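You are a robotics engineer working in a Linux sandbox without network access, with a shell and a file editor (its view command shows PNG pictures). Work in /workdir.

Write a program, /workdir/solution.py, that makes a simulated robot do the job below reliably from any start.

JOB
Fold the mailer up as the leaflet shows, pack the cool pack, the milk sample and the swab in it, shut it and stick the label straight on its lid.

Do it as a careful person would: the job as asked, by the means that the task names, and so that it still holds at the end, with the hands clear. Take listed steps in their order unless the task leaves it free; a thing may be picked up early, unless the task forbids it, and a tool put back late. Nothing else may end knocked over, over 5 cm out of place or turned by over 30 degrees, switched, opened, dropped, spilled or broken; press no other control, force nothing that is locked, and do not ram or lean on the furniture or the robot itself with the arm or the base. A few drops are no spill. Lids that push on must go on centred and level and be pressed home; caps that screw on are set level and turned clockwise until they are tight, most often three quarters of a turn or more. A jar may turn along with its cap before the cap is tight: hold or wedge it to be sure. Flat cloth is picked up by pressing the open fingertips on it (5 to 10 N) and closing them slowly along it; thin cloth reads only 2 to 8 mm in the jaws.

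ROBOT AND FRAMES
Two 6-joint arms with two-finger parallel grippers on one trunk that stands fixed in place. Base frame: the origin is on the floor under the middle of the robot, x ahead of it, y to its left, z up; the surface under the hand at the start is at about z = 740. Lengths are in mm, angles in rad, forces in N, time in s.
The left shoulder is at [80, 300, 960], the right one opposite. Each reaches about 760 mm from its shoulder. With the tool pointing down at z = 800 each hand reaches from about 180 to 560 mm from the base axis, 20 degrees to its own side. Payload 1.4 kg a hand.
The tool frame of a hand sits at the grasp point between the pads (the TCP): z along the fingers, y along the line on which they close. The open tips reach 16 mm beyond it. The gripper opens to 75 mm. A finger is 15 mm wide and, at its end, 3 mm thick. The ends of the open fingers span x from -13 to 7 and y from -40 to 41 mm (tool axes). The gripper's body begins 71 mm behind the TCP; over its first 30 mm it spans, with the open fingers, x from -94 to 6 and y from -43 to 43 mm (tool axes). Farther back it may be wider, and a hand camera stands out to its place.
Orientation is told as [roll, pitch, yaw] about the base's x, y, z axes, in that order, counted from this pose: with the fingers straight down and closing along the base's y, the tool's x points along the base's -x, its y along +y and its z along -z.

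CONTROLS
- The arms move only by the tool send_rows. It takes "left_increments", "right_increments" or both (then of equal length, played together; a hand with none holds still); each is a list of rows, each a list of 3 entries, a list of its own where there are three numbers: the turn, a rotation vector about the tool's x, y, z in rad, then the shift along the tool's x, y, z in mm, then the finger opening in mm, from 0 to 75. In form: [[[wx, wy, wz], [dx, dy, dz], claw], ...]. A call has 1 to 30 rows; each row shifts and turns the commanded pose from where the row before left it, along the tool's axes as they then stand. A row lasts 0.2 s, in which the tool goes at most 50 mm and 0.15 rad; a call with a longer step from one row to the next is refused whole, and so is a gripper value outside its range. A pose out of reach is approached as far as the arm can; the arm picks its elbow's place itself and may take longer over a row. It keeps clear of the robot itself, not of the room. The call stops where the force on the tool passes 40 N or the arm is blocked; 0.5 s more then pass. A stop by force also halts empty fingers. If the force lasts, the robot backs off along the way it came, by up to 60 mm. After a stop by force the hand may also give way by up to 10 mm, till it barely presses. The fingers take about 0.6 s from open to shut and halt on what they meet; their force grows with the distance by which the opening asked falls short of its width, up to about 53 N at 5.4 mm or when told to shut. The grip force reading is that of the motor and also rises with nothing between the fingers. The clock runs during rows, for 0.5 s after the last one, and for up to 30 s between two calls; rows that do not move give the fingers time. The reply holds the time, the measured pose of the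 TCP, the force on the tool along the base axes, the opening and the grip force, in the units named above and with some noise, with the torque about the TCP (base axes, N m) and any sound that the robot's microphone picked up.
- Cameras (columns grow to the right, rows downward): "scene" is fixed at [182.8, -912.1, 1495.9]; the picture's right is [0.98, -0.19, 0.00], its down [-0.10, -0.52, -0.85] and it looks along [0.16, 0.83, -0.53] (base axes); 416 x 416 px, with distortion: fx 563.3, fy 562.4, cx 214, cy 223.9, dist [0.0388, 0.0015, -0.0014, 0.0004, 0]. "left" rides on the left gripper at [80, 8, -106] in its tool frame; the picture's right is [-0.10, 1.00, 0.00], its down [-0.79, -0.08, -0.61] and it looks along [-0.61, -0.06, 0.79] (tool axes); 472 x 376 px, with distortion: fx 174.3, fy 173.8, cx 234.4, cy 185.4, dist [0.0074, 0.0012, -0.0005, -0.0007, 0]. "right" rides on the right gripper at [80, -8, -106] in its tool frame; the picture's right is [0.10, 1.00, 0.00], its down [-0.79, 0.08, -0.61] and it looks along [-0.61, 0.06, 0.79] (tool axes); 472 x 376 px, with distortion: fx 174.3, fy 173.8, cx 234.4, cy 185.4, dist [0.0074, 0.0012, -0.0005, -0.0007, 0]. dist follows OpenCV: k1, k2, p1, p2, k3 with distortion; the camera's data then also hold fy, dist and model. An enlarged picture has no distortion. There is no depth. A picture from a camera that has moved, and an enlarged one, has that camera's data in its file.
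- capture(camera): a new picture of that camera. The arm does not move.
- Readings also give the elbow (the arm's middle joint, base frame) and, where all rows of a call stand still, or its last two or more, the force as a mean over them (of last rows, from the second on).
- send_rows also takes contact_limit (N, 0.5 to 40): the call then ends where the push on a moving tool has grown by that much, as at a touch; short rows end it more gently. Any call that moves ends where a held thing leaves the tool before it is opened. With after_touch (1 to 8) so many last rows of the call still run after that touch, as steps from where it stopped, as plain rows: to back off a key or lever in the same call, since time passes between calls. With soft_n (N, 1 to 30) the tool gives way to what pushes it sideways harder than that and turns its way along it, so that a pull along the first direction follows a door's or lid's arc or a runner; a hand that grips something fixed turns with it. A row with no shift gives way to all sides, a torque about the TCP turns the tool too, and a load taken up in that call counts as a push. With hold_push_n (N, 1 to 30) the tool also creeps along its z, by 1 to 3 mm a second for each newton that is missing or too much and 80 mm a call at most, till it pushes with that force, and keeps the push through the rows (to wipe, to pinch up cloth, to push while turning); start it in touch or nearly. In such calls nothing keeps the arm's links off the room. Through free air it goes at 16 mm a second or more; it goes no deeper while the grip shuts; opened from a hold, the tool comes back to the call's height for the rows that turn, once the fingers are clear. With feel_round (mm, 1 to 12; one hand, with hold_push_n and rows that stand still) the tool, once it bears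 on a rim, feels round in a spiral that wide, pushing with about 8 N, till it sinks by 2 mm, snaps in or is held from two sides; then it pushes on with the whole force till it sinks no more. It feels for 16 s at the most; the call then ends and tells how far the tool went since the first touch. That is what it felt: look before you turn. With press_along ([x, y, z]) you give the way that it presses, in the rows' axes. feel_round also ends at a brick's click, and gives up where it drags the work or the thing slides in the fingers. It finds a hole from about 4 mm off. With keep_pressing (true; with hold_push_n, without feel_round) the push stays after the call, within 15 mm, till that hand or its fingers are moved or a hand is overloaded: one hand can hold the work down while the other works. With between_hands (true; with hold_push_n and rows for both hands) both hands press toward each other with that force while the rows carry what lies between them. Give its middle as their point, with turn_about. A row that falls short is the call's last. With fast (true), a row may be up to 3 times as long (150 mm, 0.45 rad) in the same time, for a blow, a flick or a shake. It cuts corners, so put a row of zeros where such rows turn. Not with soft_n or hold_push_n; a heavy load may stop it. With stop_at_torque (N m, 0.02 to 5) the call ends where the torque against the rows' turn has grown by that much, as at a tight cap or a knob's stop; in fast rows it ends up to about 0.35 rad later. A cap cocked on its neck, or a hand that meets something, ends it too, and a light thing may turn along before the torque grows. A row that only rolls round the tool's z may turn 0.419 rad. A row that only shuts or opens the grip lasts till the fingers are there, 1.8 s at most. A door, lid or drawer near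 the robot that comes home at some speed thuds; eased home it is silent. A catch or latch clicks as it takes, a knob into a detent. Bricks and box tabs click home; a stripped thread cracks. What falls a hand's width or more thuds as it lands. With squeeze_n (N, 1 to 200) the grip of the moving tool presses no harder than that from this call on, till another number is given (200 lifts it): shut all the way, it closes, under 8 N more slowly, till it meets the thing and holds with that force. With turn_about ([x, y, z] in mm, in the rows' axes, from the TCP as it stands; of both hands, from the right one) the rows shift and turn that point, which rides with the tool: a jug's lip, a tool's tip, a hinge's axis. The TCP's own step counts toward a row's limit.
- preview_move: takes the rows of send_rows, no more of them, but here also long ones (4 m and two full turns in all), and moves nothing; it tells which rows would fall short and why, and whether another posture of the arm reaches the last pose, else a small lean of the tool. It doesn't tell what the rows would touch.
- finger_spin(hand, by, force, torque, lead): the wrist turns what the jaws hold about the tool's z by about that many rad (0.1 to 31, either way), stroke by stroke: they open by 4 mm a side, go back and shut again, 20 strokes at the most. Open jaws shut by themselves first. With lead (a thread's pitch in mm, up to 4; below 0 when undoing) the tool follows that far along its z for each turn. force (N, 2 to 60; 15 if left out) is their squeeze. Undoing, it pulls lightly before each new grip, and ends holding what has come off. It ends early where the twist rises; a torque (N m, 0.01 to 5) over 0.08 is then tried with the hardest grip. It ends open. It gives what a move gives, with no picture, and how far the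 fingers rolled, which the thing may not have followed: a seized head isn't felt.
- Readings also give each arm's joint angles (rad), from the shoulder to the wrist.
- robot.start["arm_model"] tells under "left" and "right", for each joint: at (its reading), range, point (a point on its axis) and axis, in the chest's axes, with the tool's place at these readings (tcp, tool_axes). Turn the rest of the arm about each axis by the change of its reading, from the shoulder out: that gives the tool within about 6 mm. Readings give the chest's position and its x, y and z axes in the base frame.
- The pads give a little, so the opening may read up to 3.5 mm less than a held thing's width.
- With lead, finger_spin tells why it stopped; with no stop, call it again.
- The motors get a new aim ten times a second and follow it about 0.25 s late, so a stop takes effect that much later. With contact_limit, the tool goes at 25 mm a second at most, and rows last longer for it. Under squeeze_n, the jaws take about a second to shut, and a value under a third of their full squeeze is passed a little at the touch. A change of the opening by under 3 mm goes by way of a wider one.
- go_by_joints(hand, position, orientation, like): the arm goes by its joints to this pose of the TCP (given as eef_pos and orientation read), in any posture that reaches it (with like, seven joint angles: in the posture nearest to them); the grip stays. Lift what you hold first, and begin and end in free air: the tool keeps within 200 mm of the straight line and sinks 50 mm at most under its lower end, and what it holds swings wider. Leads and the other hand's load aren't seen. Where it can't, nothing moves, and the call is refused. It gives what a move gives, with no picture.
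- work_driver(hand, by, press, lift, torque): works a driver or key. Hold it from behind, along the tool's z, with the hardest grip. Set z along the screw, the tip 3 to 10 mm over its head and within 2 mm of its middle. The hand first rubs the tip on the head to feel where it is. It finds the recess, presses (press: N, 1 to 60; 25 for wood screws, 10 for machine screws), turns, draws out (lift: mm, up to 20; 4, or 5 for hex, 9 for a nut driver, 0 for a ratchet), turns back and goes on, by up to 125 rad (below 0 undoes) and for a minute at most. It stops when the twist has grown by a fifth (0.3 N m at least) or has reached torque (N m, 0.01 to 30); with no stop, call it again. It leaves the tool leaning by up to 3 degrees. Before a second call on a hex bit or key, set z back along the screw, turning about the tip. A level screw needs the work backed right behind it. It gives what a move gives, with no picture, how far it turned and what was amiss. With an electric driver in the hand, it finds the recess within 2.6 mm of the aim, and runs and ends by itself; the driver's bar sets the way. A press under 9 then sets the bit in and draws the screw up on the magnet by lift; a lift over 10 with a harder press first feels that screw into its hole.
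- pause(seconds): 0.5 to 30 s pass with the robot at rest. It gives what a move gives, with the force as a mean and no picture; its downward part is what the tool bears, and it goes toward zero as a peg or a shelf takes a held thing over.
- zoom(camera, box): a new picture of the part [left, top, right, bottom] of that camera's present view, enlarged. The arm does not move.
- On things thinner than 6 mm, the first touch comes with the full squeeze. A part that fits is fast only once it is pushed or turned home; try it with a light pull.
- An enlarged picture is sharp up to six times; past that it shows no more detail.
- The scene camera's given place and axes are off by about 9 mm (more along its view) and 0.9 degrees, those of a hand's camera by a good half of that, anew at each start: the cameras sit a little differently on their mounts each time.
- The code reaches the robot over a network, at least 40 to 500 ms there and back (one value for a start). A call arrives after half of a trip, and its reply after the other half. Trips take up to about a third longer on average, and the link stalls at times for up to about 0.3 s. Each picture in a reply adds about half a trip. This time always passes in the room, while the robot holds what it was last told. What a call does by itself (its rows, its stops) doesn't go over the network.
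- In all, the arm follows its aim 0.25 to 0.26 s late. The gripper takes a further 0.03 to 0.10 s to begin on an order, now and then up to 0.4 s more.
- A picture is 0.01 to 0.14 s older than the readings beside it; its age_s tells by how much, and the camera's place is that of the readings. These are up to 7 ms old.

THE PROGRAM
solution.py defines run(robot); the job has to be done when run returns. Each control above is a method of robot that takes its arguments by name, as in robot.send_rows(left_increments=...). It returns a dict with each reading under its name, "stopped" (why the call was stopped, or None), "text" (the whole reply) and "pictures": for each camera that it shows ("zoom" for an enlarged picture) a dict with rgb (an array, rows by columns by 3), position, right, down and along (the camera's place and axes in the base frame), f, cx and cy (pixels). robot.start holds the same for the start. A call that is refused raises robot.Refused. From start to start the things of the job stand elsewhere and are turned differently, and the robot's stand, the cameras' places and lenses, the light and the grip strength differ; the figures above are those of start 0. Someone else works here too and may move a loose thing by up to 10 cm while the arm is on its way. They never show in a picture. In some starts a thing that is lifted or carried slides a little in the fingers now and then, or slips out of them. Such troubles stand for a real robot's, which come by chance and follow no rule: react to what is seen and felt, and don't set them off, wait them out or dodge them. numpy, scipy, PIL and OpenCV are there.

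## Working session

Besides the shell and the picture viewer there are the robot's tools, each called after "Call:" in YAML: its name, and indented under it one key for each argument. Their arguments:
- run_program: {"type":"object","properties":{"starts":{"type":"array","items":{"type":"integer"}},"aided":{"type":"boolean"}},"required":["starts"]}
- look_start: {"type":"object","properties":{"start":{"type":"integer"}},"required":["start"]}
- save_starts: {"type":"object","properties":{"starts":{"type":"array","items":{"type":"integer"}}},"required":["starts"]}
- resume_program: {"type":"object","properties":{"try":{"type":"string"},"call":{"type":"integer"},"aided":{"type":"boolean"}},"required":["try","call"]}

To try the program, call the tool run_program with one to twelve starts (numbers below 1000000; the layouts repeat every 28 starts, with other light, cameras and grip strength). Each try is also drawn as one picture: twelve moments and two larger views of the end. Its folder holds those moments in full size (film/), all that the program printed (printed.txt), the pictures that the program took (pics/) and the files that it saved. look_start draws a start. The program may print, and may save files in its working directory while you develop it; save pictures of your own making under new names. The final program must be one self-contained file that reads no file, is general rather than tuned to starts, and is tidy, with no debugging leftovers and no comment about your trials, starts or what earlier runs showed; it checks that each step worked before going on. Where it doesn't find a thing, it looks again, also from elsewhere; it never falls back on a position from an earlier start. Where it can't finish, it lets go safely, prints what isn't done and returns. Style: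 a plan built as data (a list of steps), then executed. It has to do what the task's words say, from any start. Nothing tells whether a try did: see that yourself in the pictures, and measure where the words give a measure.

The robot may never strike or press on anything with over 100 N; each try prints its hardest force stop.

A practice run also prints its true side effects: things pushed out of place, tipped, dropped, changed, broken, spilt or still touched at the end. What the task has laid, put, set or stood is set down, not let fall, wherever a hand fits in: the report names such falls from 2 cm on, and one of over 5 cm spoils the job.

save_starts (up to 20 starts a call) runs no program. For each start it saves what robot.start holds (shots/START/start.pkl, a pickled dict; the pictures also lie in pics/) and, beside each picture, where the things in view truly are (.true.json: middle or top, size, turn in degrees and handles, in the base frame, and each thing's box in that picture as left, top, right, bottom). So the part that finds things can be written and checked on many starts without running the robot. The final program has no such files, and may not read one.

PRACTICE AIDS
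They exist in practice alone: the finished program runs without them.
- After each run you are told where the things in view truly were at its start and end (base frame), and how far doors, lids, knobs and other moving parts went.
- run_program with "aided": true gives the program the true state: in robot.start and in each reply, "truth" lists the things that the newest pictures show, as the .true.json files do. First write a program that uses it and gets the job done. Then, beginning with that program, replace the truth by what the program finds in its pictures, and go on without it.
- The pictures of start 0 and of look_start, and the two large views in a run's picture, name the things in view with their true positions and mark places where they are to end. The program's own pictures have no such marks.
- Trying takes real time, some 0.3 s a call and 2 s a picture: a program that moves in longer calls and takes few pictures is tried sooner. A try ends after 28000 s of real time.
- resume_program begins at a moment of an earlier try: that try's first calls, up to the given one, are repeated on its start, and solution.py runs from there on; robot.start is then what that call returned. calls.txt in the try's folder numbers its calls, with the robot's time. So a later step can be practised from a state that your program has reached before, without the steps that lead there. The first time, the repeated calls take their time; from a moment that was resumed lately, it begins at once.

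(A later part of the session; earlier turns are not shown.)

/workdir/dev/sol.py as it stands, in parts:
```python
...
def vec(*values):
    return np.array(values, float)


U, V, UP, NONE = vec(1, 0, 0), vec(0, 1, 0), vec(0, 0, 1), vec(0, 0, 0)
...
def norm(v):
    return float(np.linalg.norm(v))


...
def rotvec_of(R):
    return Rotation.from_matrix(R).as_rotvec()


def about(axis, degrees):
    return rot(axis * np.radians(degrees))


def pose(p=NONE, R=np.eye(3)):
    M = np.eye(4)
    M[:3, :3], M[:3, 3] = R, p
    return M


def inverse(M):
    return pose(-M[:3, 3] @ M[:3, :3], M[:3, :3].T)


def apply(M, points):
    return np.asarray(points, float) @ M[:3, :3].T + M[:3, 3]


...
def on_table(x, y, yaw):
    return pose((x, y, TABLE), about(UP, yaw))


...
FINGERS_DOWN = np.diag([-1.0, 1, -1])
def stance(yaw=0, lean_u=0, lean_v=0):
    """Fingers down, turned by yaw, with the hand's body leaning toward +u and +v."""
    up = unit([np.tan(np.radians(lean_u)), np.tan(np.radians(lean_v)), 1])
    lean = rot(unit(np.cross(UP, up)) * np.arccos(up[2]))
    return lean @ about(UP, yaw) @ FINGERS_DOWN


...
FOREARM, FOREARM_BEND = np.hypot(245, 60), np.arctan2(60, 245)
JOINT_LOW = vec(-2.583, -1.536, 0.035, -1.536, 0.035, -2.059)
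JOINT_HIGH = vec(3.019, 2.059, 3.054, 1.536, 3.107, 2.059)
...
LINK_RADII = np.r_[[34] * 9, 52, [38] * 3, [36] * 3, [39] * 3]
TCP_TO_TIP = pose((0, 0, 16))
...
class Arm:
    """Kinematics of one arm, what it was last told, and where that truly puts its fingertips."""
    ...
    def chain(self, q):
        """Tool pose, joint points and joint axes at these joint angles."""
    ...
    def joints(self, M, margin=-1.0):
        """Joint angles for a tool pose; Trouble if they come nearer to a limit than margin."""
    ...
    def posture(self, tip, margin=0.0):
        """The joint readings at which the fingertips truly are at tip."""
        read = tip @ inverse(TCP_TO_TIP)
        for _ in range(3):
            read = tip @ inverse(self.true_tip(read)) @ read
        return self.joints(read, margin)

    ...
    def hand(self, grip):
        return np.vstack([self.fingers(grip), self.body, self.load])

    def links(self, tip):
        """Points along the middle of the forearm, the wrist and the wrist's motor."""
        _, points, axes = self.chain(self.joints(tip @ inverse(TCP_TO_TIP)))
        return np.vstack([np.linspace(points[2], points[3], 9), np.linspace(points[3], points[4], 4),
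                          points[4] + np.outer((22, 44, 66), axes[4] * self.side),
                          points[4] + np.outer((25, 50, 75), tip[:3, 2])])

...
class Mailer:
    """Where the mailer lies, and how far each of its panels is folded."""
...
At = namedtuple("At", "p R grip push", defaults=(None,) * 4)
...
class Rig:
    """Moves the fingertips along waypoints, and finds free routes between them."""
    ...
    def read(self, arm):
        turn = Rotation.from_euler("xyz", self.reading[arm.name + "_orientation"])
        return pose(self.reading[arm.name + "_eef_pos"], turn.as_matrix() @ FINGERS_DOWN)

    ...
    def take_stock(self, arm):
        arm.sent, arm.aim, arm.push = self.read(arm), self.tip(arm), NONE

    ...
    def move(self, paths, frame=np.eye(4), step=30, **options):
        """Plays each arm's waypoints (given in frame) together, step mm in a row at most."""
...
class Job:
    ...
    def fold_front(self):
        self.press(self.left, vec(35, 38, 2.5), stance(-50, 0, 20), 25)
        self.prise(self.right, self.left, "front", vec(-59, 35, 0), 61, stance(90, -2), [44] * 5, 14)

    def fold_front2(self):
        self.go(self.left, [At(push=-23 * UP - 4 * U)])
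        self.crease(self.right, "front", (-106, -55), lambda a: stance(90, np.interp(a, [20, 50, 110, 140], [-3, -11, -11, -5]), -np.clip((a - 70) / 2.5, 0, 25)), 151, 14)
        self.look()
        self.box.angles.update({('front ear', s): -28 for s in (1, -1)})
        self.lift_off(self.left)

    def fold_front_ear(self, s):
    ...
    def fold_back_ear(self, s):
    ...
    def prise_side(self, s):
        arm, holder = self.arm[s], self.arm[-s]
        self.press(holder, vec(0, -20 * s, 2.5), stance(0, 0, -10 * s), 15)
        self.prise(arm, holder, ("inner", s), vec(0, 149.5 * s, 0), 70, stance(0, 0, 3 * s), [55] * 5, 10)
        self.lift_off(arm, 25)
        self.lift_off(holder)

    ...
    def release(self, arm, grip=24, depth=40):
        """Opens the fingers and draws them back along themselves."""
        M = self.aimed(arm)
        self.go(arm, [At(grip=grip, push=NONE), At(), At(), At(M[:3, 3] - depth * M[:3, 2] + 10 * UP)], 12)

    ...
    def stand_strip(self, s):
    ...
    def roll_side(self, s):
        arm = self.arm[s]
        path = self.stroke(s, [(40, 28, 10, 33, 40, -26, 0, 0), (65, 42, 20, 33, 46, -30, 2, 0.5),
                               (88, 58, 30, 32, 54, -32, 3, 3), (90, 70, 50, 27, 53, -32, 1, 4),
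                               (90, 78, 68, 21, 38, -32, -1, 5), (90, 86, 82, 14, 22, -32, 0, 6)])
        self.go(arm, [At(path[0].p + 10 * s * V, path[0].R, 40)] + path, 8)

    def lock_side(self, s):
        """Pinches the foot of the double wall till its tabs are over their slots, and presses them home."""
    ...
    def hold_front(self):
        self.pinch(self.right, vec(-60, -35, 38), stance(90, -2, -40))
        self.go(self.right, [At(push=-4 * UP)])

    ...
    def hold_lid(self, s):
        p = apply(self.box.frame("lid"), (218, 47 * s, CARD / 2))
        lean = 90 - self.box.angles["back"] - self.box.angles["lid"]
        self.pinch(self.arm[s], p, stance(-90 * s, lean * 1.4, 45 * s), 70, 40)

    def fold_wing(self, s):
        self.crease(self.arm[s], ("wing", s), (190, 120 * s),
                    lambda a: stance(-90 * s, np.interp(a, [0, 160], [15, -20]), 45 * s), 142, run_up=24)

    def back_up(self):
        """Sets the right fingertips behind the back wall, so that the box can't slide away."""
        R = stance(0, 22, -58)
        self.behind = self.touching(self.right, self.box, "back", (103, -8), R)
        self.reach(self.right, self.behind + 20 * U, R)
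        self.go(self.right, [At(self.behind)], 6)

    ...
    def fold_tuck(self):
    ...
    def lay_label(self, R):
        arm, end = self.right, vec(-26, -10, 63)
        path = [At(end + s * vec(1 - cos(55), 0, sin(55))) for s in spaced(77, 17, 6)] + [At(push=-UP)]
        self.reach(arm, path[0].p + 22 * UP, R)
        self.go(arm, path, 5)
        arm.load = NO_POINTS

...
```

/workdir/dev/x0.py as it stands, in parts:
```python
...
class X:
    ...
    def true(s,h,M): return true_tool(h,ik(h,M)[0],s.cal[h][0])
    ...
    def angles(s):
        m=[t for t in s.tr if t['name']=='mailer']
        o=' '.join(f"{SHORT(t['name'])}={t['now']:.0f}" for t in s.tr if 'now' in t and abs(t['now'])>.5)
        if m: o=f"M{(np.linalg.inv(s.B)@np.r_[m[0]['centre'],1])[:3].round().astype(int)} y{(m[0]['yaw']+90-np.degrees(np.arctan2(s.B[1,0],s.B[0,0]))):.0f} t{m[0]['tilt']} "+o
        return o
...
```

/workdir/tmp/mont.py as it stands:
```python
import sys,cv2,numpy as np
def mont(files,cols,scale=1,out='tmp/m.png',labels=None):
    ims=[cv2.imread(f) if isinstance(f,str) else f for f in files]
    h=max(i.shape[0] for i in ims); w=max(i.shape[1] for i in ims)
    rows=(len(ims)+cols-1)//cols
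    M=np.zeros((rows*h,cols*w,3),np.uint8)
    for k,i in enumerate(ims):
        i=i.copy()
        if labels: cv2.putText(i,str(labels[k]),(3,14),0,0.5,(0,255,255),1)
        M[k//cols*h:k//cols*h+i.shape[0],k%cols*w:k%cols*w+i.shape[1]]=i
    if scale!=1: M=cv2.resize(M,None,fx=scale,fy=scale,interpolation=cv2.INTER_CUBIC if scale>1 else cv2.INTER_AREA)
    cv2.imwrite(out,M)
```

```bash
cd /workdir; python - <<'E'
import pickle,collections
o=pickle.load(open('runs/023_start22/out.pkl','rb'))
print(len(o)); 
for x in o[:5]: print(x[4][:400])
E
cat > solution.py <<'E'
import sys; sys.path.insert(0,'/workdir/dev')
from sol import *
import pickle,re
def run(robot):
    g=Rig(robot); L,R=g.left,g.right; rng=np.random.default_rng(1); out=[]
    for a in (L,R): a.faults=0*a.faults; g.take_stock(a)
    g.move({L:[At(vec(330,450,960),stance(0),0)],R:[At(vec(360,-100,900),stance(0),0)]})
    while len(out)<220:
        O=stance(rng.choice([0,90,rng.uniform(-90,130)]),rng.uniform(-30,20),rng.uniform(-30,20)); c=vec(400,rng.uniform(-260,80),rng.choice([742,rng.uniform(742,900)]))
        S=pose(c,O); G=S
        try:
            R.joints(S@inverse(TCP_TO_TIP),.05)
        except Trouble: continue
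        try:
            for d in range(0,300,10):
                R.joints(pose(c-d*U,O)@inverse(TCP_TO_TIP),.05); G=pose(c-d*U,O)
        except Trouble: pass
        if G[0,3]>250: continue
        W=[R.sent,S@inverse(TCP_TO_TIP),G@inverse(TCP_TO_TIP)]
        rows=[[rotvec_of((inverse(A)@B)[:3,:3]).tolist(),(inverse(A)@B)[:3,3].tolist(),0] for A,B in zip(W,W[1:])]
        r=robot.preview_move(right_increments=rows)
        out.append((W,r['text']))
    pickle.dump(out,open('out.pkl','wb'))
E
```

```text
381
right hand would fall short: row 2, 3 (row 2: the arm would meet the robot's body; short by 6.0 mm and 0.0 rad; no clear posture reaches the last pose from here; it does with the tool turned by [0.489, -0.035, -0.175] rad about the base axes)
right hand would fall short: row 2, 3 (row 2: the arm would meet the robot's body; short by 12.0 mm and 0.0 rad; no clear posture reaches the last pose from here; it does with the tool turned by [0.506, 0.087, -0.052] rad about the base axes)
every row is in reach
right hand would fall short: row 3 (row 3: the arm would meet the other arm; short by 172.0 mm and 0.0 rad; no clear posture reaches the last pose from here; it does with the tool turned by [0.0, -0.524, 0.087] rad about the base axes)
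right hand would fall short: row 3 (row 3: the arm would meet the other arm; short by 93.0 mm and 0.0 rad; no clear posture reaches the last pose from here; it does with the tool turned by [0.262, 0.052, 0.017] rad about the base axes)
```

Call:
run_program:
  starts: [22]
  aided: true

```text
start 22: the program ran to its end; ended at 42 s after 221 calls; force stops 0; side effects: none; picture: runs/052_start22/film.png
truly, at the start (base frame, mm): mailer middle [349.0, -43.0, 741.0], turned -87.0 degrees; cool pack middle [464.0, 271.0, 750.0], turned -148.0 degrees; mailer inside top [353.0, -42.0, 743.0], turned -87.0 degrees; milk sample middle [408.0, 379.0, 757.0], turned -151.0 degrees; swab middle [607.0, 174.0, 748.0], turned -168.0 degrees; label middle [401.0, -408.0, 815.0], turned -126.0 degrees; mailer left inner wall middle [339.0, 146.0, 741.0], turned to 0.0 degrees (shut 90.0, open 0.0); mailer front wall middle [260.0, -47.0, 741.0], turned to -0.0 degrees (shut 90.0, open 0.0); mailer left wall top middle [341.0, 113.0, 741.0], turned to 0.0 degrees (shut 90.0, open 0.0); mailer right front ear middle [267.0, -161.0, 741.0], turned to -0.0 degrees (shut 90.0, open 0.0); mailer left outer wall middle [343.0, 79.0, 741.0], turned to -0.0 degrees (shut 90.0, open 0.0); mailer left front ear middle [255.0, 66.0, 741.0], turned to -0.0 degrees (shut 90.0, open 0.0); mailer left back ear middle [431.0, 76.0, 741.0], turned to 0.0 degrees (shut 90.0, open 0.0); mailer right outer wall middle [355.0, -164.0, 741.0], turned to -0.0 degrees (shut 90.0, open 0.0); mailer right wall top middle [357.0, -198.0, 741.0], turned to 0.0 degrees (shut 90.0, open 0.0); mailer back wall middle [439.0, -38.0, 741.0], turned to -0.0 degrees (shut 90.0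, open 0.0)
truly, at the end (base frame, mm): mailer middle [349.0, -43.0, 741.0], turned -87.0 degrees; cool pack middle [464.0, 271.0, 750.0], turned -148.0 degrees; mailer inside top [353.0, -42.0, 743.0], turned -87.0 degrees; milk sample middle [408.0, 379.0, 757.0], turned -151.0 degrees; swab middle [607.0, 174.0, 748.0], turned -168.0 degrees; label middle [401.0, -408.0, 815.0], turned -126.0 degrees; mailer right outer wall middle [355.0, -164.0, 741.0], turned to -0.0 degrees (shut 90.0, open 0.0); mailer right wall top middle [357.0, -198.0, 741.0], turned to 0.0 degrees (shut 90.0, open 0.0); mailer right back ear middle [443.0, -151.0, 741.0], turned to 0.0 degrees (shut 90.0, open 0.0); mailer back wall middle [439.0, -38.0, 741.0], turned to -0.0 degrees (shut 90.0, open 0.0); mailer right front ear middle [267.0, -161.0, 741.0], turned to -0.0 degrees (shut 90.0, open 0.0); mailer front wall middle [260.0, -47.0, 741.0], turned to -0.0 degrees (shut 90.0, open 0.0); mailer right inner wall middle [359.0, -231.0, 741.0], turned to 0.0 degrees (shut 90.0, open 0.0); mailer left outer wall middle [343.0, 79.0, 741.0], turned to -0.0 degrees (shut 90.0, open 0.0); mailer right lid wing middle [533.0, -135.0, 741.0], turned to 0.0 degrees (shut 90.0, open 0.0); mailer lid middle [526.0, -33.0, 741.0], turned to -0.0 degrees (shut 90.0, open 0.0)
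truly, parts that move: mailer left inner wall turns from 90 (shut) to 0 (open) degrees: 0 at the start, 0 to 0 on the way, 0 at the end; mailer front wall turns from 90 (shut) to 0 (open) degrees: -0 at the start, -0 to -0 on the way, -0 at the end; mailer left wall top turns from 90 (shut) to 0 (open) degrees: 0 at the start, 0 to 0 on the way, 0 at the end; mailer right front ear turns from 90 (shut) to 0 (open) degrees: -0 at the start, -0 to -0 on the way, -0 at the end; mailer left outer wall turns from 90 (shut) to 0 (open) degrees: -0 at the start, -0 to -0 on the way, -0 at the end; mailer left front ear turns from 90 (shut) to 0 (open) degrees: -0 at the start, -0 to -0 on the way, -0 at the end; mailer left back ear turns from 90 (shut) to 0 (open) degrees: 0 at the start, 0 to 0 on the way, 0 at the end; mailer right outer wall turns from 90 (shut) to 0 (open) degrees: -0 at the start, -0 to -0 on the way, -0 at the end
```

```bash
cd /workdir; cat > tmp/beam.py <<'E'
import pickle,re,sys; sys.path.insert(0,'dev')
from sol import *
np.set_printoptions(precision=0,suppress=True,linewidth=200)
o=pickle.load(open('runs/052_start22/out.pkl','rb')); R=Arm('right'); D=[]
for W,t in o:
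    m=re.search(r'row 2: (.*?); short by ([\d.]+)',t)
    if 'row 1' in t: continue
    if m and 'body' not in m[1]: print(t[:100]); continue
    s=float(m[2]) if m else 0
    T=pose(U*s)@W[2]@TCP_TO_TIP; D.append((T,bool(m)))
print(len(D),sum(d[1] for d in D))
def clear(T,x):
    xf,z0,z1=x
    def d(P): return np.hypot(np.maximum(P[:,0]-xf,0),np.maximum(np.maximum(z0-P[:,2],P[:,2]-z1),0))
    return d(apply(T,R.hand(0))).min(),(d(R.links(T))-LINK_RADII).min()
def res(x): return [ (lambda c:c if hit else min(c,0))(min(clear(T,x[:3]))-x[3]) for T,hit in D]
f=least_squares(res,[150,800,870,10],loss='soft_l1',f_scale=3); print(f.x,np.percentile(f.fun,[1,5,25,50,75,95,99]))
for (T,hit),r in zip(D,f.fun):
    if abs(r)>10: print(hit,round(r),T[:3,3],np.degrees(rotvec_of(T[:3,:3]@FINGERS_DOWN)),np.array(clear(T,f.x[:3])))
pickle.dump(D,open('tmp/beam.pkl','wb'))
E
python tmp/beam.py | head -70
```

```text
220 200
[165. 787. 867.   0.] [-13.  -6.  -0.  -0.   0.   2.  38.]
True 30 [ 182. -205.  895.] [16. -3.  0.] [ 30. 106.]
True -13 [ 251. -171.  742.] [-20. -20.  88.] [  0. -13.]
True -11 [256.  -4. 742.] [-33.  -5.  89.] [  0. -11.]
True 39 [ 198. -238.  894.] [  6. -37.  87.] [40. 97.]
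True -11 [251.   9. 742.] [-16. -23.  88.] [  0. -11.]
True 74 [ 275. -245.  879.] [ 31. -21. -20.] [ 74. 111.]
True 13 [131. -60. 882.] [-28. -23. 120.] [14. 61.]
True -11 [232. -50. 742.] [-22.  -7.  82.] [  0. -11.]
True -14 [253. -65. 742.] [-17. -26.  82.] [  0. -14.]
True -12 [260. -53. 742.] [-30.  -8.  96.] [  0. -12.]
True -15 [ 260. -232.  742.] [-28. -16.  88.] [  0. -15.]
True 48 [ 217. -215.  879.] [ 11. -10.   0.] [ 48. 107.]
True 22 [ 246. -242.  834.] [ -3. -26.   0.] [23. 71.]
```

```bash
cd /workdir; cat > dev/scan.py <<'E'
import sys; sys.path.insert(0,'/workdir/dev')
from sol import *
import sol,pickle
np.set_printoptions(precision=0,suppress=True,linewidth=220)
REC={}; CUR=[None]
class Paper(Rig):
    def __init__(s,robot):
        s.left,s.right=Arm('left'),Arm('right'); s.arm={1:s.left,-1:s.right}; s.clicks=0
        for a in s.arm.values(): a.aim=pose((330,270*a.side,930),stance()); a.command=lambda t,p:t
    def tip(s,a): return a.aim
    def wait(s,t): pass
    def crowded(s,*a): return False
    def travel(s,a,goal,grip,things): a.aim,a.grip,a.push=goal,grip,NONE; s.rec(a)
    def rec(s,a): REC.setdefault(CUR[0],[]).append((a.side,inverse(J.box.place)@a.aim,a.grip))
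    def play(s,states,options):
        for a,row in states.items():
            for _,a.aim,a.grip,a.push in row: s.rec(a)
sol.Rig=Paper
J=Job(None); J.box=Mailer(on_table(367,5,0)); J.look=lambda:None; J.find=lambda:None
pr=Job.prise
def prise(s,arm,holder,flap,hinge,*a):
    sg=int(np.sign(hinge[1])); s.box.angles.update({'front':19} if hinge[0]<0 else {('back ear',sg):19} if hinge[0]>50 else {('outer',sg):3,('top',sg):11,('inner',sg):11})
    return pr(s,arm,holder,flap,hinge,*a)
Job.prise=prise
j=J; RL=lambda f:about(V,-40)@stance(90*f)
def setang(**k): j.box.angles.update(k)
def lab(f): j.lay_label(RL(f))
steps=[('front',lambda:(j.fold_front(),j.fold_front2())),('fearL',lambda:j.fold_front_ear(1)),('fearR',lambda:j.fold_front_ear(-1)),('rfront',j.right_front),
('bearL',lambda:j.fold_back_ear(1)),('bearR',lambda:j.fold_back_ear(-1)),('priseL',lambda:j.prise_side(1)),('priseR',lambda:j.prise_side(-1)),('back',j.raise_back),
('sideR',lambda:(j.stand_strip(-1),j.roll_side(-1),j.lock_side(-1))),('sideL',lambda:(j.hold_front(),j.release(j.left),j.stand_strip(1),j.roll_side(1),j.lock_side(1),j.release(j.right),setang(back=84))),
('wingL',lambda:(j.hold_lid(-1),j.fold_wing(1),j.release(j.right,40,80))),('wingR',lambda:(j.hold_lid(1),j.fold_wing(-1))),('tuck',lambda:(j.back_up(),j.fold_tuck())),('shut',j.tuck_in),
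('lab+',lambda:lab(1)),('leave',j.leave_label),('lab-',lambda:lab(-1))]
for n,f in steps: CUR[0]=n; f()
def margin(a,T,g):
    try: q=a.posture(T,-9)
    except Trouble: return -99,-99
    el=q[2]-FOREARM_BEND; jm=np.degrees(min((q-JOINT_LOW).min(),(JOINT_HIGH-q).min(),el-.1))
    def d(P): return np.hypot(np.maximum(P[:,0]-165,0),np.maximum(np.maximum(787-P[:,2],P[:,2]-867),0))
    return jm,min(d(apply(T,a.hand(g))).min(),(d(a.links(T))-LINK_RADII).min()+10)
def thin(rec):
    out=[]
    for r in rec:
        if not any(r[0]==o[0] and norm(r[1][:3,3]-o[1][:3,3])<14 and norm(r[1][:3,:3]-o[1][:3,:3])<.12 for o in out): out.append(r)
    return out
REC={k:thin(v) for k,v in REC.items()}
def ev(n,x,y,yaw):
    P=on_table(x,y,yaw); return np.min([margin(j.arm[s],P@T,g) for s,T,g in REC[n]],0)
if __name__=='__main__':
    print({k:len(v) for k,v in REC.items()})
    for title,C in(('x',[(x,0,0) for x in(290,310,330,350,370,390,410,430,450)]),('y',[(370,y,0) for y in range(-80,81,20)]),('yaw',[(370,0,w) for w in range(-40,41,10)])):
        print(title,C)
        for n in REC: print(f'{n:7}',' '.join('%3d/%-3d'%tuple(np.clip(ev(n,*c),-9,99)) for c in C))
E
time python dev/scan.py
```

```text
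{'front': 18, 'fearL': 24, 'fearR': 24, 'rfront': 7, 'bearL': 18, 'bearR': 18, 'priseL': 10, 'priseR': 10, 'back': 23, 'sideR': 25, 'sideL': 32, 'wingL': 13, 'wingR': 12, 'tuck': 23, 'shut': 24, 'lab+': 5, 'leave': 7, 'lab-': 5}
x [(290, 0, 0), (310, 0, 0), (330, 0, 0), (350, 0, 0), (370, 0, 0), (390, 0, 0), (410, 0, 0), (430, 0, 0), (450, 0, 0)]
front    36/-9   39/-9   41/0    40/6    38/26   37/46   35/66   33/86   30/99 
fearL    20/0    24/5    28/25   32/45   36/56   37/70   39/87   39/99   36/99 
fearR    20/0    24/5    28/25   32/45   36/56   37/70   39/87   39/99   36/99 
rfront   40/0    42/0    44/17   46/37   49/57   50/77   46/97   42/99   37/99 
bearL    46/71   43/91   40/99   37/99   33/99   29/99   23/99   15/99   -5/99 
bearR    46/71   43/91   40/99   37/99   33/99   29/99   23/99   15/99   -5/99 
priseL   42/16   45/36   44/56   42/76   40/96   38/99   36/99   33/99   30/99 
priseR   42/16   45/36   44/56   42/76   40/96   38/99   36/99   33/99   30/99 
back     23/0    26/0    26/3    23/23   19/43   14/63    7/83   -5/99   -5/99 
sideR    24/0    28/0    31/0    35/3    39/23   43/43   48/63   51/83   48/99 
sideL    21/0    24/0    27/0    30/0    33/19   37/39   41/59   45/79   48/99 
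wingL    23/99   21/99   19/99   15/99   12/99    7/99    1/99   -9/99   -9/99 
wingR    28/99   26/99   23/99   20/99   16/99   11/99    3/99   -9/99   -9/99 
tuck      3/51    4/55    6/55    8/59   10/65   12/74   -5/85   -5/97   -5/99 
shut     29/3    29/21   29/38   29/57   25/75   20/93   -5/99   -5/99   -5/99 
lab+     49/17   50/36   51/55   52/75   53/91   54/99   55/99   56/99   57/99 
leave    48/0    48/0    49/5    50/20   48/38   44/57   40/77   35/96   30/99 
lab-     -9/17   -9/36   -9/55   -9/75   -9/91   -9/99   -9/99   -9/99   -8/99 
y [(370, -80, 0), (370, -60, 0), (370, -40, 0), (370, -20, 0), (370, 0, 0), (370, 20, 0), (370, 40, 0), (370, 60, 0), (370, 80, 0)]
front    39/26   42/26   44/26   41/26   38/26   35/26   32/26   27/26   22/26 
fearL    22/56   25/56   28/56   32/56   36/56   35/56   34/56   33/56   32/56 
fearR    32/56   33/56   34/56   35/56   36/56   32/56   28/56   25/56   22/56 
rfront   34/57   38/57   41/57   45/57   49/57   54/57   55/57   53/57   51/57 
bearL    26/99   28/99   30/99   32/99   33/99   34/99   35/99   36/99   36/99 
bearR    36/99   36/99   35/99   34/99   33/99   32/99   30/99   28/99   26/99 
priseL   39/96   39/96   40/96   40/96   40/96   40/96   40/96   40/96   40/96 
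priseR   40/96   40/96   40/96   40/96   40/96   40/96   40/96   39/96   39/96 
back      4/43   10/43   14/43   16/43   19/43   21/43   18/43   14/43   -2/43 
sideR    32/23   33/23   35/23   37/23   39/23   41/23   44/23   46/23   49/23 
sideL    33/19   34/19   35/19   36/19   33/19   30/19   28/19   25/19   23/19 
wingL     0/99    4/99    6/99    9/99   12/99   13/99   11/99    8/99    5/99 
wingR     5/99    8/99   11/99   13/99   16/99   14/99   12/99    9/99    6/99 
tuck     18/69   16/68   14/67   12/66   10/65    8/64    7/63    6/62    5/61 
shut     -5/75   -5/75   17/75   23/75   25/75   27/75   28/75   29/75   26/75 
lab+     43/91   48/91   53/91   54/91   53/91   53/91   52/91   50/91   46/91 
leave    39/38   43/38   48/38   48/38   48/38   48/38   47/38   46/38   45/38 
lab-     -7/91   -9/91   -9/91   -9/91   -9/91   -9/91   -9/91   -9/91   -9/91 
yaw [(370, 0, -40), (370, 0, -30), (370, 0, -20), (370, 0, -10), (370, 0, 0), (370, 0, 10), (370, 0, 20), (370, 0, 30), (370, 0, 40)]
front    15/2    23/2    29/2    34/18   38/26   42/9    43/0    31/0    19/0  
fearL    21/38   29/57   35/77   41/64   36/56   19/41    1/22   -9/9    -9/0  
fearR    -9/0    -9/9     1/22   19/41   36/56   41/64   35/77   29/57   21/38 
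rfront   25/5    33/5    40/20   47/45   49/57   47/56   45/59   40/66   26/64 
bearL    -5/99   -5/99   13/99   25/99   33/99   40/99   43/99   36/89   28/68 
bearR    28/68   36/89   43/99   40/99   33/99   25/99   13/99   -5/99   -5/99 
priseL    3/88   19/85   28/85   35/89   40/96   45/55   41/20   31/0    24/0  
priseR   24/0    31/0    41/20   45/55   40/96   35/89   28/85   19/85    3/88 
back     -5/22   -5/20    3/24   12/33   19/43   17/26   -5/10   -5/0    -5/0  
sideR    22/0    30/0    32/3    34/10   39/23   44/35   48/52   41/74   33/95 
sideL    33/0    32/7    32/39   34/35   33/19   33/0    32/0    20/0     6/0  
wingL    -9/99   -9/99   -9/99   -8/99   12/99   -9/99   -9/99   -9/82   -9/48 
wingR    -9/48   -9/82   -9/99   -1/99   16/99   -8/99   -9/99   -9/99   -9/99 
tuck     -9/99   -9/99   -9/88   12/74   10/65   -5/60   -5/58   -9/60   -9/64 
shut     -6/68   -5/63    9/64   18/68   25/75   -5/79   -5/58   -9/42   -9/31 
lab+     10/57   24/62   37/71   49/82   53/91   55/82   48/73   42/68   36/67 
leave     5/28   16/30   27/35   37/38   48/38   48/27   38/21   30/21   25/25 
lab-     -9/54   -9/-9   -9/66   -9/79   -9/91   -4/97    8/91   20/85   31/81 
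real	0m14.333s
user	0m14.379s
sys	0m0.124s
```

```bash
cd /workdir; cat runs/007_start10/solution.py; cat runs/008_start12/solution.py | head -40; python - <<'E'
import pickle
l=pickle.load(open('runs/008_start12/log.pkl','rb'))
def show(x,d=0):
    if isinstance(x,dict): print(' '*d,{k:(getattr(v,'shape',v) if k not in('truth','text') else '') for k,v in x.items() if not isinstance(v,dict)}); [show(v,d+2) for v in x.values() if isinstance(v,dict)]
    elif isinstance(x,(list,tuple)): [show(v,d+1) for v in x[:3]]
show(l[-1])
st=pickle.load(open('shots/22/start.pkl','rb')); show(st['pictures'])
E
```

```text
import sys,os,pickle; sys.path.insert(0,'/workdir/dev')
from vis0 import *
def run(robot):
    r=robot.start; cmd={h:pose(r,h) for h in('left','right')}
    log=[]; last=[r]; B=truth_pose(r['truth'])
    X={h:np.linalg.inv(pose(r,h))@Cam(r['pictures'][h]).M for h in cmd}; cam=Cam(r['pictures']['left'])
    def path_ok(h,A,B):
        a=logR(A[:3,:3].T@B[:3,:3])
        return all(ik(h,T(A[:3,:3]@rv(a*t),A[:3,3]*(1-t)+B[:3,3]*t))[1]>0.03 for t in np.linspace(.1,1,10))
    def go(h,B,g=75,**k):
        R=rows(cmd[h],B,g,40,.14)+[[[0,0,0],[0,0,0],g]]
        for i in range(0,len(R),30):
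            r=robot.send_rows(**{h+'_increments':R[i:i+30]},**k)
        cmd[h]=B; last[0]=r
        e=err(B,pose(r,h))
        if r['stopped'] or np.abs(e[0]).max()>6: print(h,r['text'],B[:3,3],e); cmd[h]=pose(r,h)
    rng=np.random.default_rng(1)
    P=np.c_[OUT,0*OUT[:,0]]@B[:3,:3].T+B[:3,3]
    for h,o in(('right','left'),('left','right')):
        s=SIDE[o]
        go(o,T(rpy(0,0,0),[280,420*s,960]))
        n=0
        while n<22:
            p=B[:3,3]+[rng.uniform(-100,160),rng.uniform(-160,160),rng.uniform(60,200)]
            az=np.arctan2(p[1]+300*s,p[0]-60)
            t=rng.normal(0,.35,2)
            M=T(rv([t[0],t[1],0])@rpy(0,0,az+rng.uniform(-1.6,1.6)),p)
            if ik(h,M)[1]<.15 or not path_ok(h,cmd[h],M) or np.hypot(*t)>.8: continue
            C=M@X[h]; q=cam.project(P,C)
            if C[2,3]<850 or C[0,3]<200 or (M@[-44,0,-166,1])[0]<240 or (M@[-94,0,-50,1])[2]<790 or ((q[:,0]>0)&(q[:,0]<472)&(q[:,1]>0)&(q[:,1]<230)).mean()<.6: continue
            go(h,M,0 if n%2 else 75); n+=1
            log.append((h,robot.capture(camera=h),last[0]))
    pickle.dump((B,robot.start,log),open('log.pkl','wb'))
import sys,os,pickle; sys.path.insert(0,'/workdir/dev')
from vis0 import *
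def run(robot):
    r=robot.start; cmd={h:pose(r,h) for h in('left','right')}
    log=[]; last=[r]; B=truth_pose(r['truth'])
    def go(h,B,g=75,v=40,still=1,**k):
        R=rows(cmd[h],B,g,v,.14)+[[[0,0,0],[0,0,0],g]]*still
        for i in range(0,len(R),30):
            r=robot.send_rows(**{h+'_increments':R[i:i+30]},**k)
        cmd[h]=B; last[0]=r
        print(h[0],r['time'],r['stopped'],B[:3,3].round(1),*err(B,pose(r,h)),r[h+'_ft_force'])
        return r
    for h,o in(('left','right'),('right','left')):
        go(o,T(rpy(0,0,0),[280,420*SIDE[o],960]))
        go(h,T(rpy(0,0,-.5*SIDE[h]),B[:3,3]+[-10,0,60]))
        log.append((h,robot.zoom(camera=h,box=[154,115,314,242]),last[0]))
    if abs(B[0,3]-320)<2:
        h='right'; R=cmd[h][:3,:3]; p=B[:3,3]
        print(robot.preview_move(right_increments=[[[0,0,0],[0,0,5],0]])['text'])
        go(h,T(R,p+[0,0,50]),0)
        for d in [1,2,3,4,5,6,5,4,3,2,1,0,-1,-2]: go(h,T(R,p+[d,0,50]),0)
        r=go(h,T(R,p+[0,0,0]),0,v=2.5,still=0,contact_limit=4); print(r['text'])
        cmd[h]=pose(r,h); p0=cmd[h][:3,3].copy(); R=cmd[h][:3,:3]
        for d in [0,-2,-4,-6,-8,-4,0,4,20,40,20]: go(h,T(R,p0+[0,0,d]),0)
    pickle.dump((B,robot.start,log),open('log.pkl','wb'))
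   {'stopped': None, 'text': '', '2.96 times; it has an f, cx and cy of its own': '', 'truth': ''}
     {}
       {'position': (3,), 'right': (3,), 'down': (3,), 'along': (3,), 'f': 515.1, 'cx': 236.9, 'cy': 208.3, 'age_s': 0.019, 'rgb': (376, 472, 3)}
   {'stopped': None, 'text': '', 'time': 3.6, 'left_eef_pos': [343.9, 21.7, 801.2], 'left_orientation': [-0.002, 0.005, -0.494], 'left_ft_force': [-5.6, 5.1, 0.5], 'left_moment': [-0.05, 0.02, 0.05], 'left_gripper_width': 75.0, 'left_grasp_force': 0.0, 'left_joint angles': [0.747, 0.805, 0.0, 1.421, 0.92, 1.569, 0.251], 'left_elbow': [214.8, 156.6, 1144.8], 'right_eef_pos': [280.3, -419.5, 959.6], 'right_orientation': [0.0, 0.001, 0.002], 'right_ft_force': [1.1, -0.9, -0.3], 'right_moment': [-0.01, 0.02, 0.02], 'right_gripper_width': 75.0, 'right_grasp_force': 0.1, 'right_joint angles': [-0.424, 0.073, 0.0, 1.829, 1.241, 1.571, -0.426], 'right_elbow': [99.0, -314.2, 1225.0], "left joints allow a turn about the tool's z of": [2.269, -1.745], 'chest position': [-0.2, 0.1, 959.9], 'chest axes': [[1.0, 0.0, 0.0], [0.0, 1.0, 0.0], [0.0, 0.0, 1.0]], 'truth': ''}
     {}
   {'stopped': None, 'text': '', '2.96 times; it has an f, cx and cy of its own': '', 'truth': ''}
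     {}
       {'position': (3,), 'right': (3,), 'down': (3,), 'along': (3,), 'f': 515.1, 'cx': 236.9, 'cy': 208.3, 'age_s': 0.046, 'rgb': (376, 472, 3)}
   {'stopped': None, 'text': '', 'time': 10.5, 'left_eef_pos': [279.3, 419.5, 958.9], 'left_orientation': [0.002, 0.0, 0.004], 'left_ft_force': [-2.0, -1.1, -0.3], 'left_moment': [0.07, 0.02, 0.03], 'left_gripper_width': 75.0, 'left_grasp_force': 0.0, 'left_joint angles': [-0.426, 0.068, 0.0, 1.838, 1.234, 1.573, -0.422], 'left_elbow': [95.6, 316.2, 1221.8], 'right_eef_pos': [344.4, 20.9, 800.9], 'right_orientation': [0.003, 0.0, 0.503], 'right_ft_force': [0.8, 1.0, 0.3], 'right_moment': [0.02, 0.0, -0.04], 'right_gripper_width': 75.0, 'right_grasp_force': 0.1, 'right_joint angles': [0.813, 0.922, 0.0, 1.206, 1.012, 1.567, 0.311], 'right_elbow': [220.1, -135.1, 1119.7], "right joints allow a turn about the tool's z of": [1.745, -2.443], 'chest position': [-0.2, 0.1, 959.9], 'chest axes': [[1.0, 0.0, 0.0], [0.0, 1.0, 0.0], [0.0, 0.0, 1.0]], 'truth': ''}
     {}
 {}
   {'position': (3,), 'right': (3,), 'down': (3,), 'along': (3,), 'f': 433.1, 'cx': 214.0, 'cy': 223.9, 'fy': 432.4, 'dist': (5,), 'model': 'radial', 'age_s': 0.049, 'rgb': (416, 416, 3)}
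   {'position': (3,), 'right': (3,), 'down': (3,), 'along': (3,), 'f': 174.3, 'cx': 234.4, 'cy': 185.4, 'fy': 173.8, 'dist': (5,), 'model': 'radial', 'age_s': 0.021, 'rgb': (376, 472, 3)}
   {'position': (3,), 'right': (3,), 'down': (3,), 'along': (3,), 'f': 174.3, 'cx': 234.4, 'cy': 185.4, 'fy': 173.8, 'dist': (5,), 'model': 'radial', 'age_s': 0.048, 'rgb': (376, 472, 3)}
```

```bash
cd /workdir; python - <<'E'
import pickle,sys
sys.path.insert(0,'tmp')
from mont import *
ims=[]
for s in (10,12,19,22):
    B,st,l=pickle.load(open(f'runs/007_start{s}/log.pkl','rb'))
    ims+=[list(l[i][1]['pictures'].values())[0]['rgb'][:,:,::-1] for i in (2,27)]
for s in (10,12,19,22):
    B,st,l=pickle.load(open(f'runs/008_start{s}/log.pkl','rb'))
    ims+=[list(l[0][1]['pictures'].values())[0]['rgb'][:,:,::-1]]
mont(ims,4,.85,'tmp/m1.png')
p=st['pictures']['left']; print(p['position'],p['right'],p['down'],p['along'])
E
```

```text
[ 289.5  240.9 1062.7] [ 0.0989  0.9951 -0.0031] [ 0.7858 -0.0762  0.6138] [ 0.6105 -0.0631 -0.7895]
```

View /workdir/tmp/m1.png

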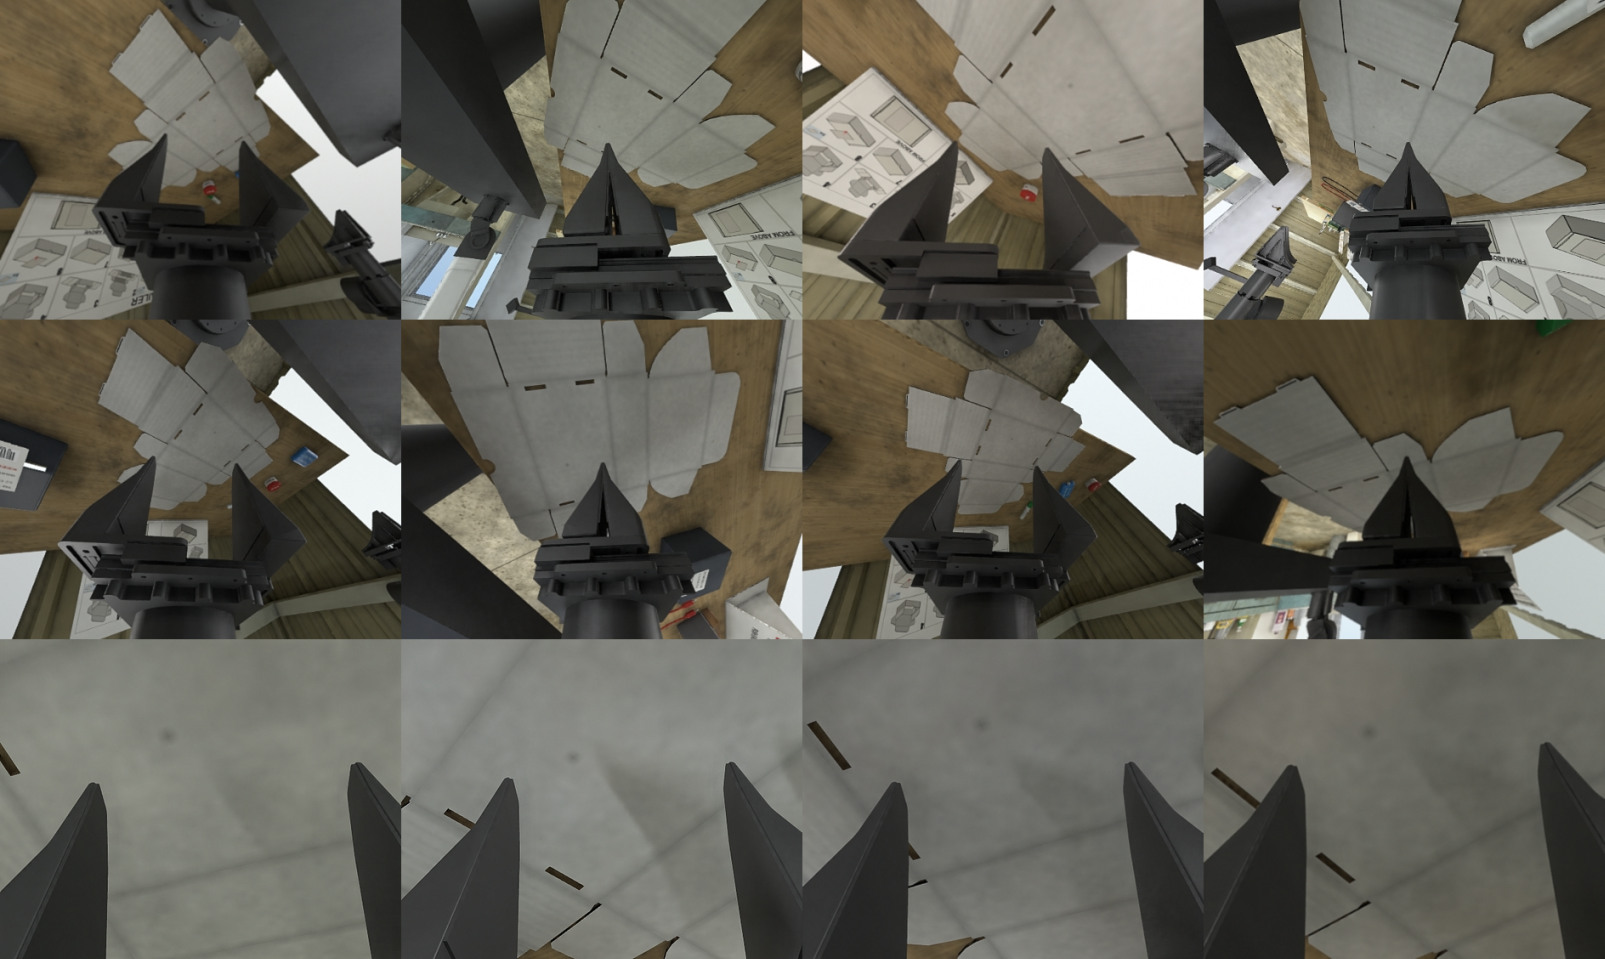

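Call:
save_starts:
  starts: [28,29,30,31,32,33,34,35,36,37,38,39,40,41,42,43,44,45,46,47]

```text
shots/28: start.pkl, pics/000_scene.true.json, pics/000_right.true.json, pics/000_left.true.json
shots/29: start.pkl, pics/000_scene.true.json, pics/000_right.true.json, pics/000_left.true.json
shots/30: start.pkl, pics/000_scene.true.json, pics/000_right.true.json, pics/000_left.true.json
shots/31: start.pkl, pics/000_scene.true.json, pics/000_right.true.json, pics/000_left.true.json
shots/32: start.pkl, pics/000_scene.true.json, pics/000_right.true.json, pics/000_left.true.json
shots/33: start.pkl, pics/000_scene.true.json, pics/000_right.true.json, pics/000_left.true.json
shots/34: start.pkl, pics/000_scene.true.json, pics/000_right.true.json, pics/000_left.true.json
shots/35: start.pkl, pics/000_scene.true.json, pics/000_right.true.json, pics/000_left.true.json
shots/36: start.pkl, pics/000_scene.true.json, pics/000_right.true.json, pics/000_left.true.json
shots/37: start.pkl, pics/000_scene.true.json, pics/000_right.true.json, pics/000_left.true.json
shots/38: start.pkl, pics/000_scene.true.json, pics/000_right.true.json, pics/000_left.true.json
shots/39: start.pkl, pics/000_scene.true.json, pics/000_right.true.json, pics/000_left.true.json
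shots/40: start.pkl, pics/000_scene.true.json, pics/000_right.true.json, pics/000_left.true.json
shots/41: start.pkl, pics/000_scene.true.json, pics/000_right.true.json, pics/000_left.true.json
shots/42: start.pkl, pics/000_scene.true.json, pics/000_right.true.json, pics/000_left.true.json
shots/43: start.pkl, pics/000_scene.true.json, pics/000_right.true.json, pics/000_left.true.json
shots/44: start.pkl, pics/000_scene.true.json, pics/000_right.true.json, pics/000_left.true.json
shots/45: start.pkl, pics/000_scene.true.json, pics/000_right.true.json, pics/000_left.true.json
shots/46: start.pkl, pics/000_scene.true.json, pics/000_right.true.json, pics/000_left.true.json
shots/47: start.pkl, pics/000_scene.true.json, pics/000_right.true.json, pics/000_left.true.json
```

Call:
save_starts:
  starts: [48,49,50,51,52,53,54,55,58,74,82,102,130,60,61,69,70,81,83,77]

```text
shots/48: start.pkl, pics/000_scene.true.json, pics/000_right.true.json, pics/000_left.true.json
shots/49: start.pkl, pics/000_scene.true.json, pics/000_right.true.json, pics/000_left.true.json
shots/50: start.pkl, pics/000_scene.true.json, pics/000_right.true.json, pics/000_left.true.json
shots/51: start.pkl, pics/000_scene.true.json, pics/000_right.true.json, pics/000_left.true.json
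shots/52: start.pkl, pics/000_scene.true.json, pics/000_right.true.json, pics/000_left.true.json
shots/53: start.pkl, pics/000_scene.true.json, pics/000_right.true.json, pics/000_left.true.json
shots/54: start.pkl, pics/000_scene.true.json, pics/000_right.true.json, pics/000_left.true.json
shots/55: start.pkl, pics/000_scene.true.json, pics/000_right.true.json, pics/000_left.true.json
shots/58: start.pkl, pics/000_scene.true.json, pics/000_right.true.json, pics/000_left.true.json
shots/74: start.pkl, pics/000_scene.true.json, pics/000_right.true.json, pics/000_left.true.json
shots/82: start.pkl, pics/000_scene.true.json, pics/000_right.true.json, pics/000_left.true.json
shots/102: start.pkl, pics/000_scene.true.json, pics/000_right.true.json, pics/000_left.true.json
shots/130: start.pkl, pics/000_scene.true.json, pics/000_right.true.json, pics/000_left.true.json
shots/60: start.pkl, pics/000_scene.true.json, pics/000_right.true.json, pics/000_left.true.json
shots/61: start.pkl, pics/000_scene.true.json, pics/000_right.true.json, pics/000_left.true.json
shots/69: start.pkl, pics/000_scene.true.json, pics/000_right.true.json, pics/000_left.true.json
shots/70: start.pkl, pics/000_scene.true.json, pics/000_right.true.json, pics/000_left.true.json
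shots/81: start.pkl, pics/000_scene.true.json, pics/000_right.true.json, pics/000_left.true.json
shots/83: start.pkl, pics/000_scene.true.json, pics/000_right.true.json, pics/000_left.true.json
shots/77: start.pkl, pics/000_scene.true.json, pics/000_right.true.json, pics/000_left.true.json
```

```bash
cd /workdir; python - <<'E'
import pickle,sys,json,os,numpy as np
sys.path.insert(0,'dev')
from sol import *
np.set_printoptions(precision=2,suppress=True,linewidth=200)
L=pickle.load(open('tmp/layouts.pkl','rb'))
E=[];
for s in sorted(map(int,os.listdir('shots'))):
    st=pickle.load(open(f'shots/{s}/start.pkl','rb'))
    r=Rig.__new__(Rig); r.reading=st; row=[]
    for n in('left','right'):
        a=Arm(n); q=np.delete(st[n+'_joint angles'],2); M=r.read(a)
        p=st['pictures'][n]; row+=[norm(a.chain(q)[0][:3,3]-M[:3,3]),*apply(inverse(M),p['position']),p['f']]
    t=json.load(open(f'shots/{s}/pics/000_scene.true.json')); t=t if isinstance(t,list) else t['things']
    m=[x for x in t if x['name']=='mailer']
    E.append(row+list(st['chest position']))
    if s in(28,29,30,46,74,102): print(s,m[0]['centre'],L[s%28]['mailer']['centre'],st['pictures']['scene']['position'],st['left_eef_pos'])
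E=np.array(E); print(E.min(0),E.max(0),sep='\n')
E
```

```text
28 [294.0, 23.0, 741.0] [293.0, 24.0, 741.0] [ 249.4 -610.6 1330.3] [296.9, 261.1, 988.9]
29 [327.0, -90.0, 741.0] [327.0, -90.0, 741.0] [ 115.9 -614.3 1510.6] [357.5, 170.1, 955.6]
30 [290.0, -57.0, 741.0] [290.0, -57.0, 741.0] [ 113.5 -837.6 1447.2] [293.6, 159.8, 988.8]
46 [497.0, 70.0, 741.0] [497.0, 70.0, 741.0] [ 240.7 -359.2 1621.2] [295.0, 263.0, 999.0]
74 [497.0, 70.0, 741.0] [497.0, 70.0, 741.0] [ 141.2 -635.7 1835. ] [278.1, 280.9, 1004.6]
102 [497.0, 70.0, 741.0] [497.0, 70.0, 741.0] [ 134.8 -643.7 1826.4] [358.8, 358.5, 955.4]
[   0.09   78.43    6.75 -107.39  174.3     0.11   77.99   -8.81 -107.09  174.3    -0.2    -0.2   959.8 ]
[   0.77   80.52    8.49 -105.68  174.3     0.74   80.71   -6.77 -104.99  174.3     0.3     0.2   960.3 ]
```

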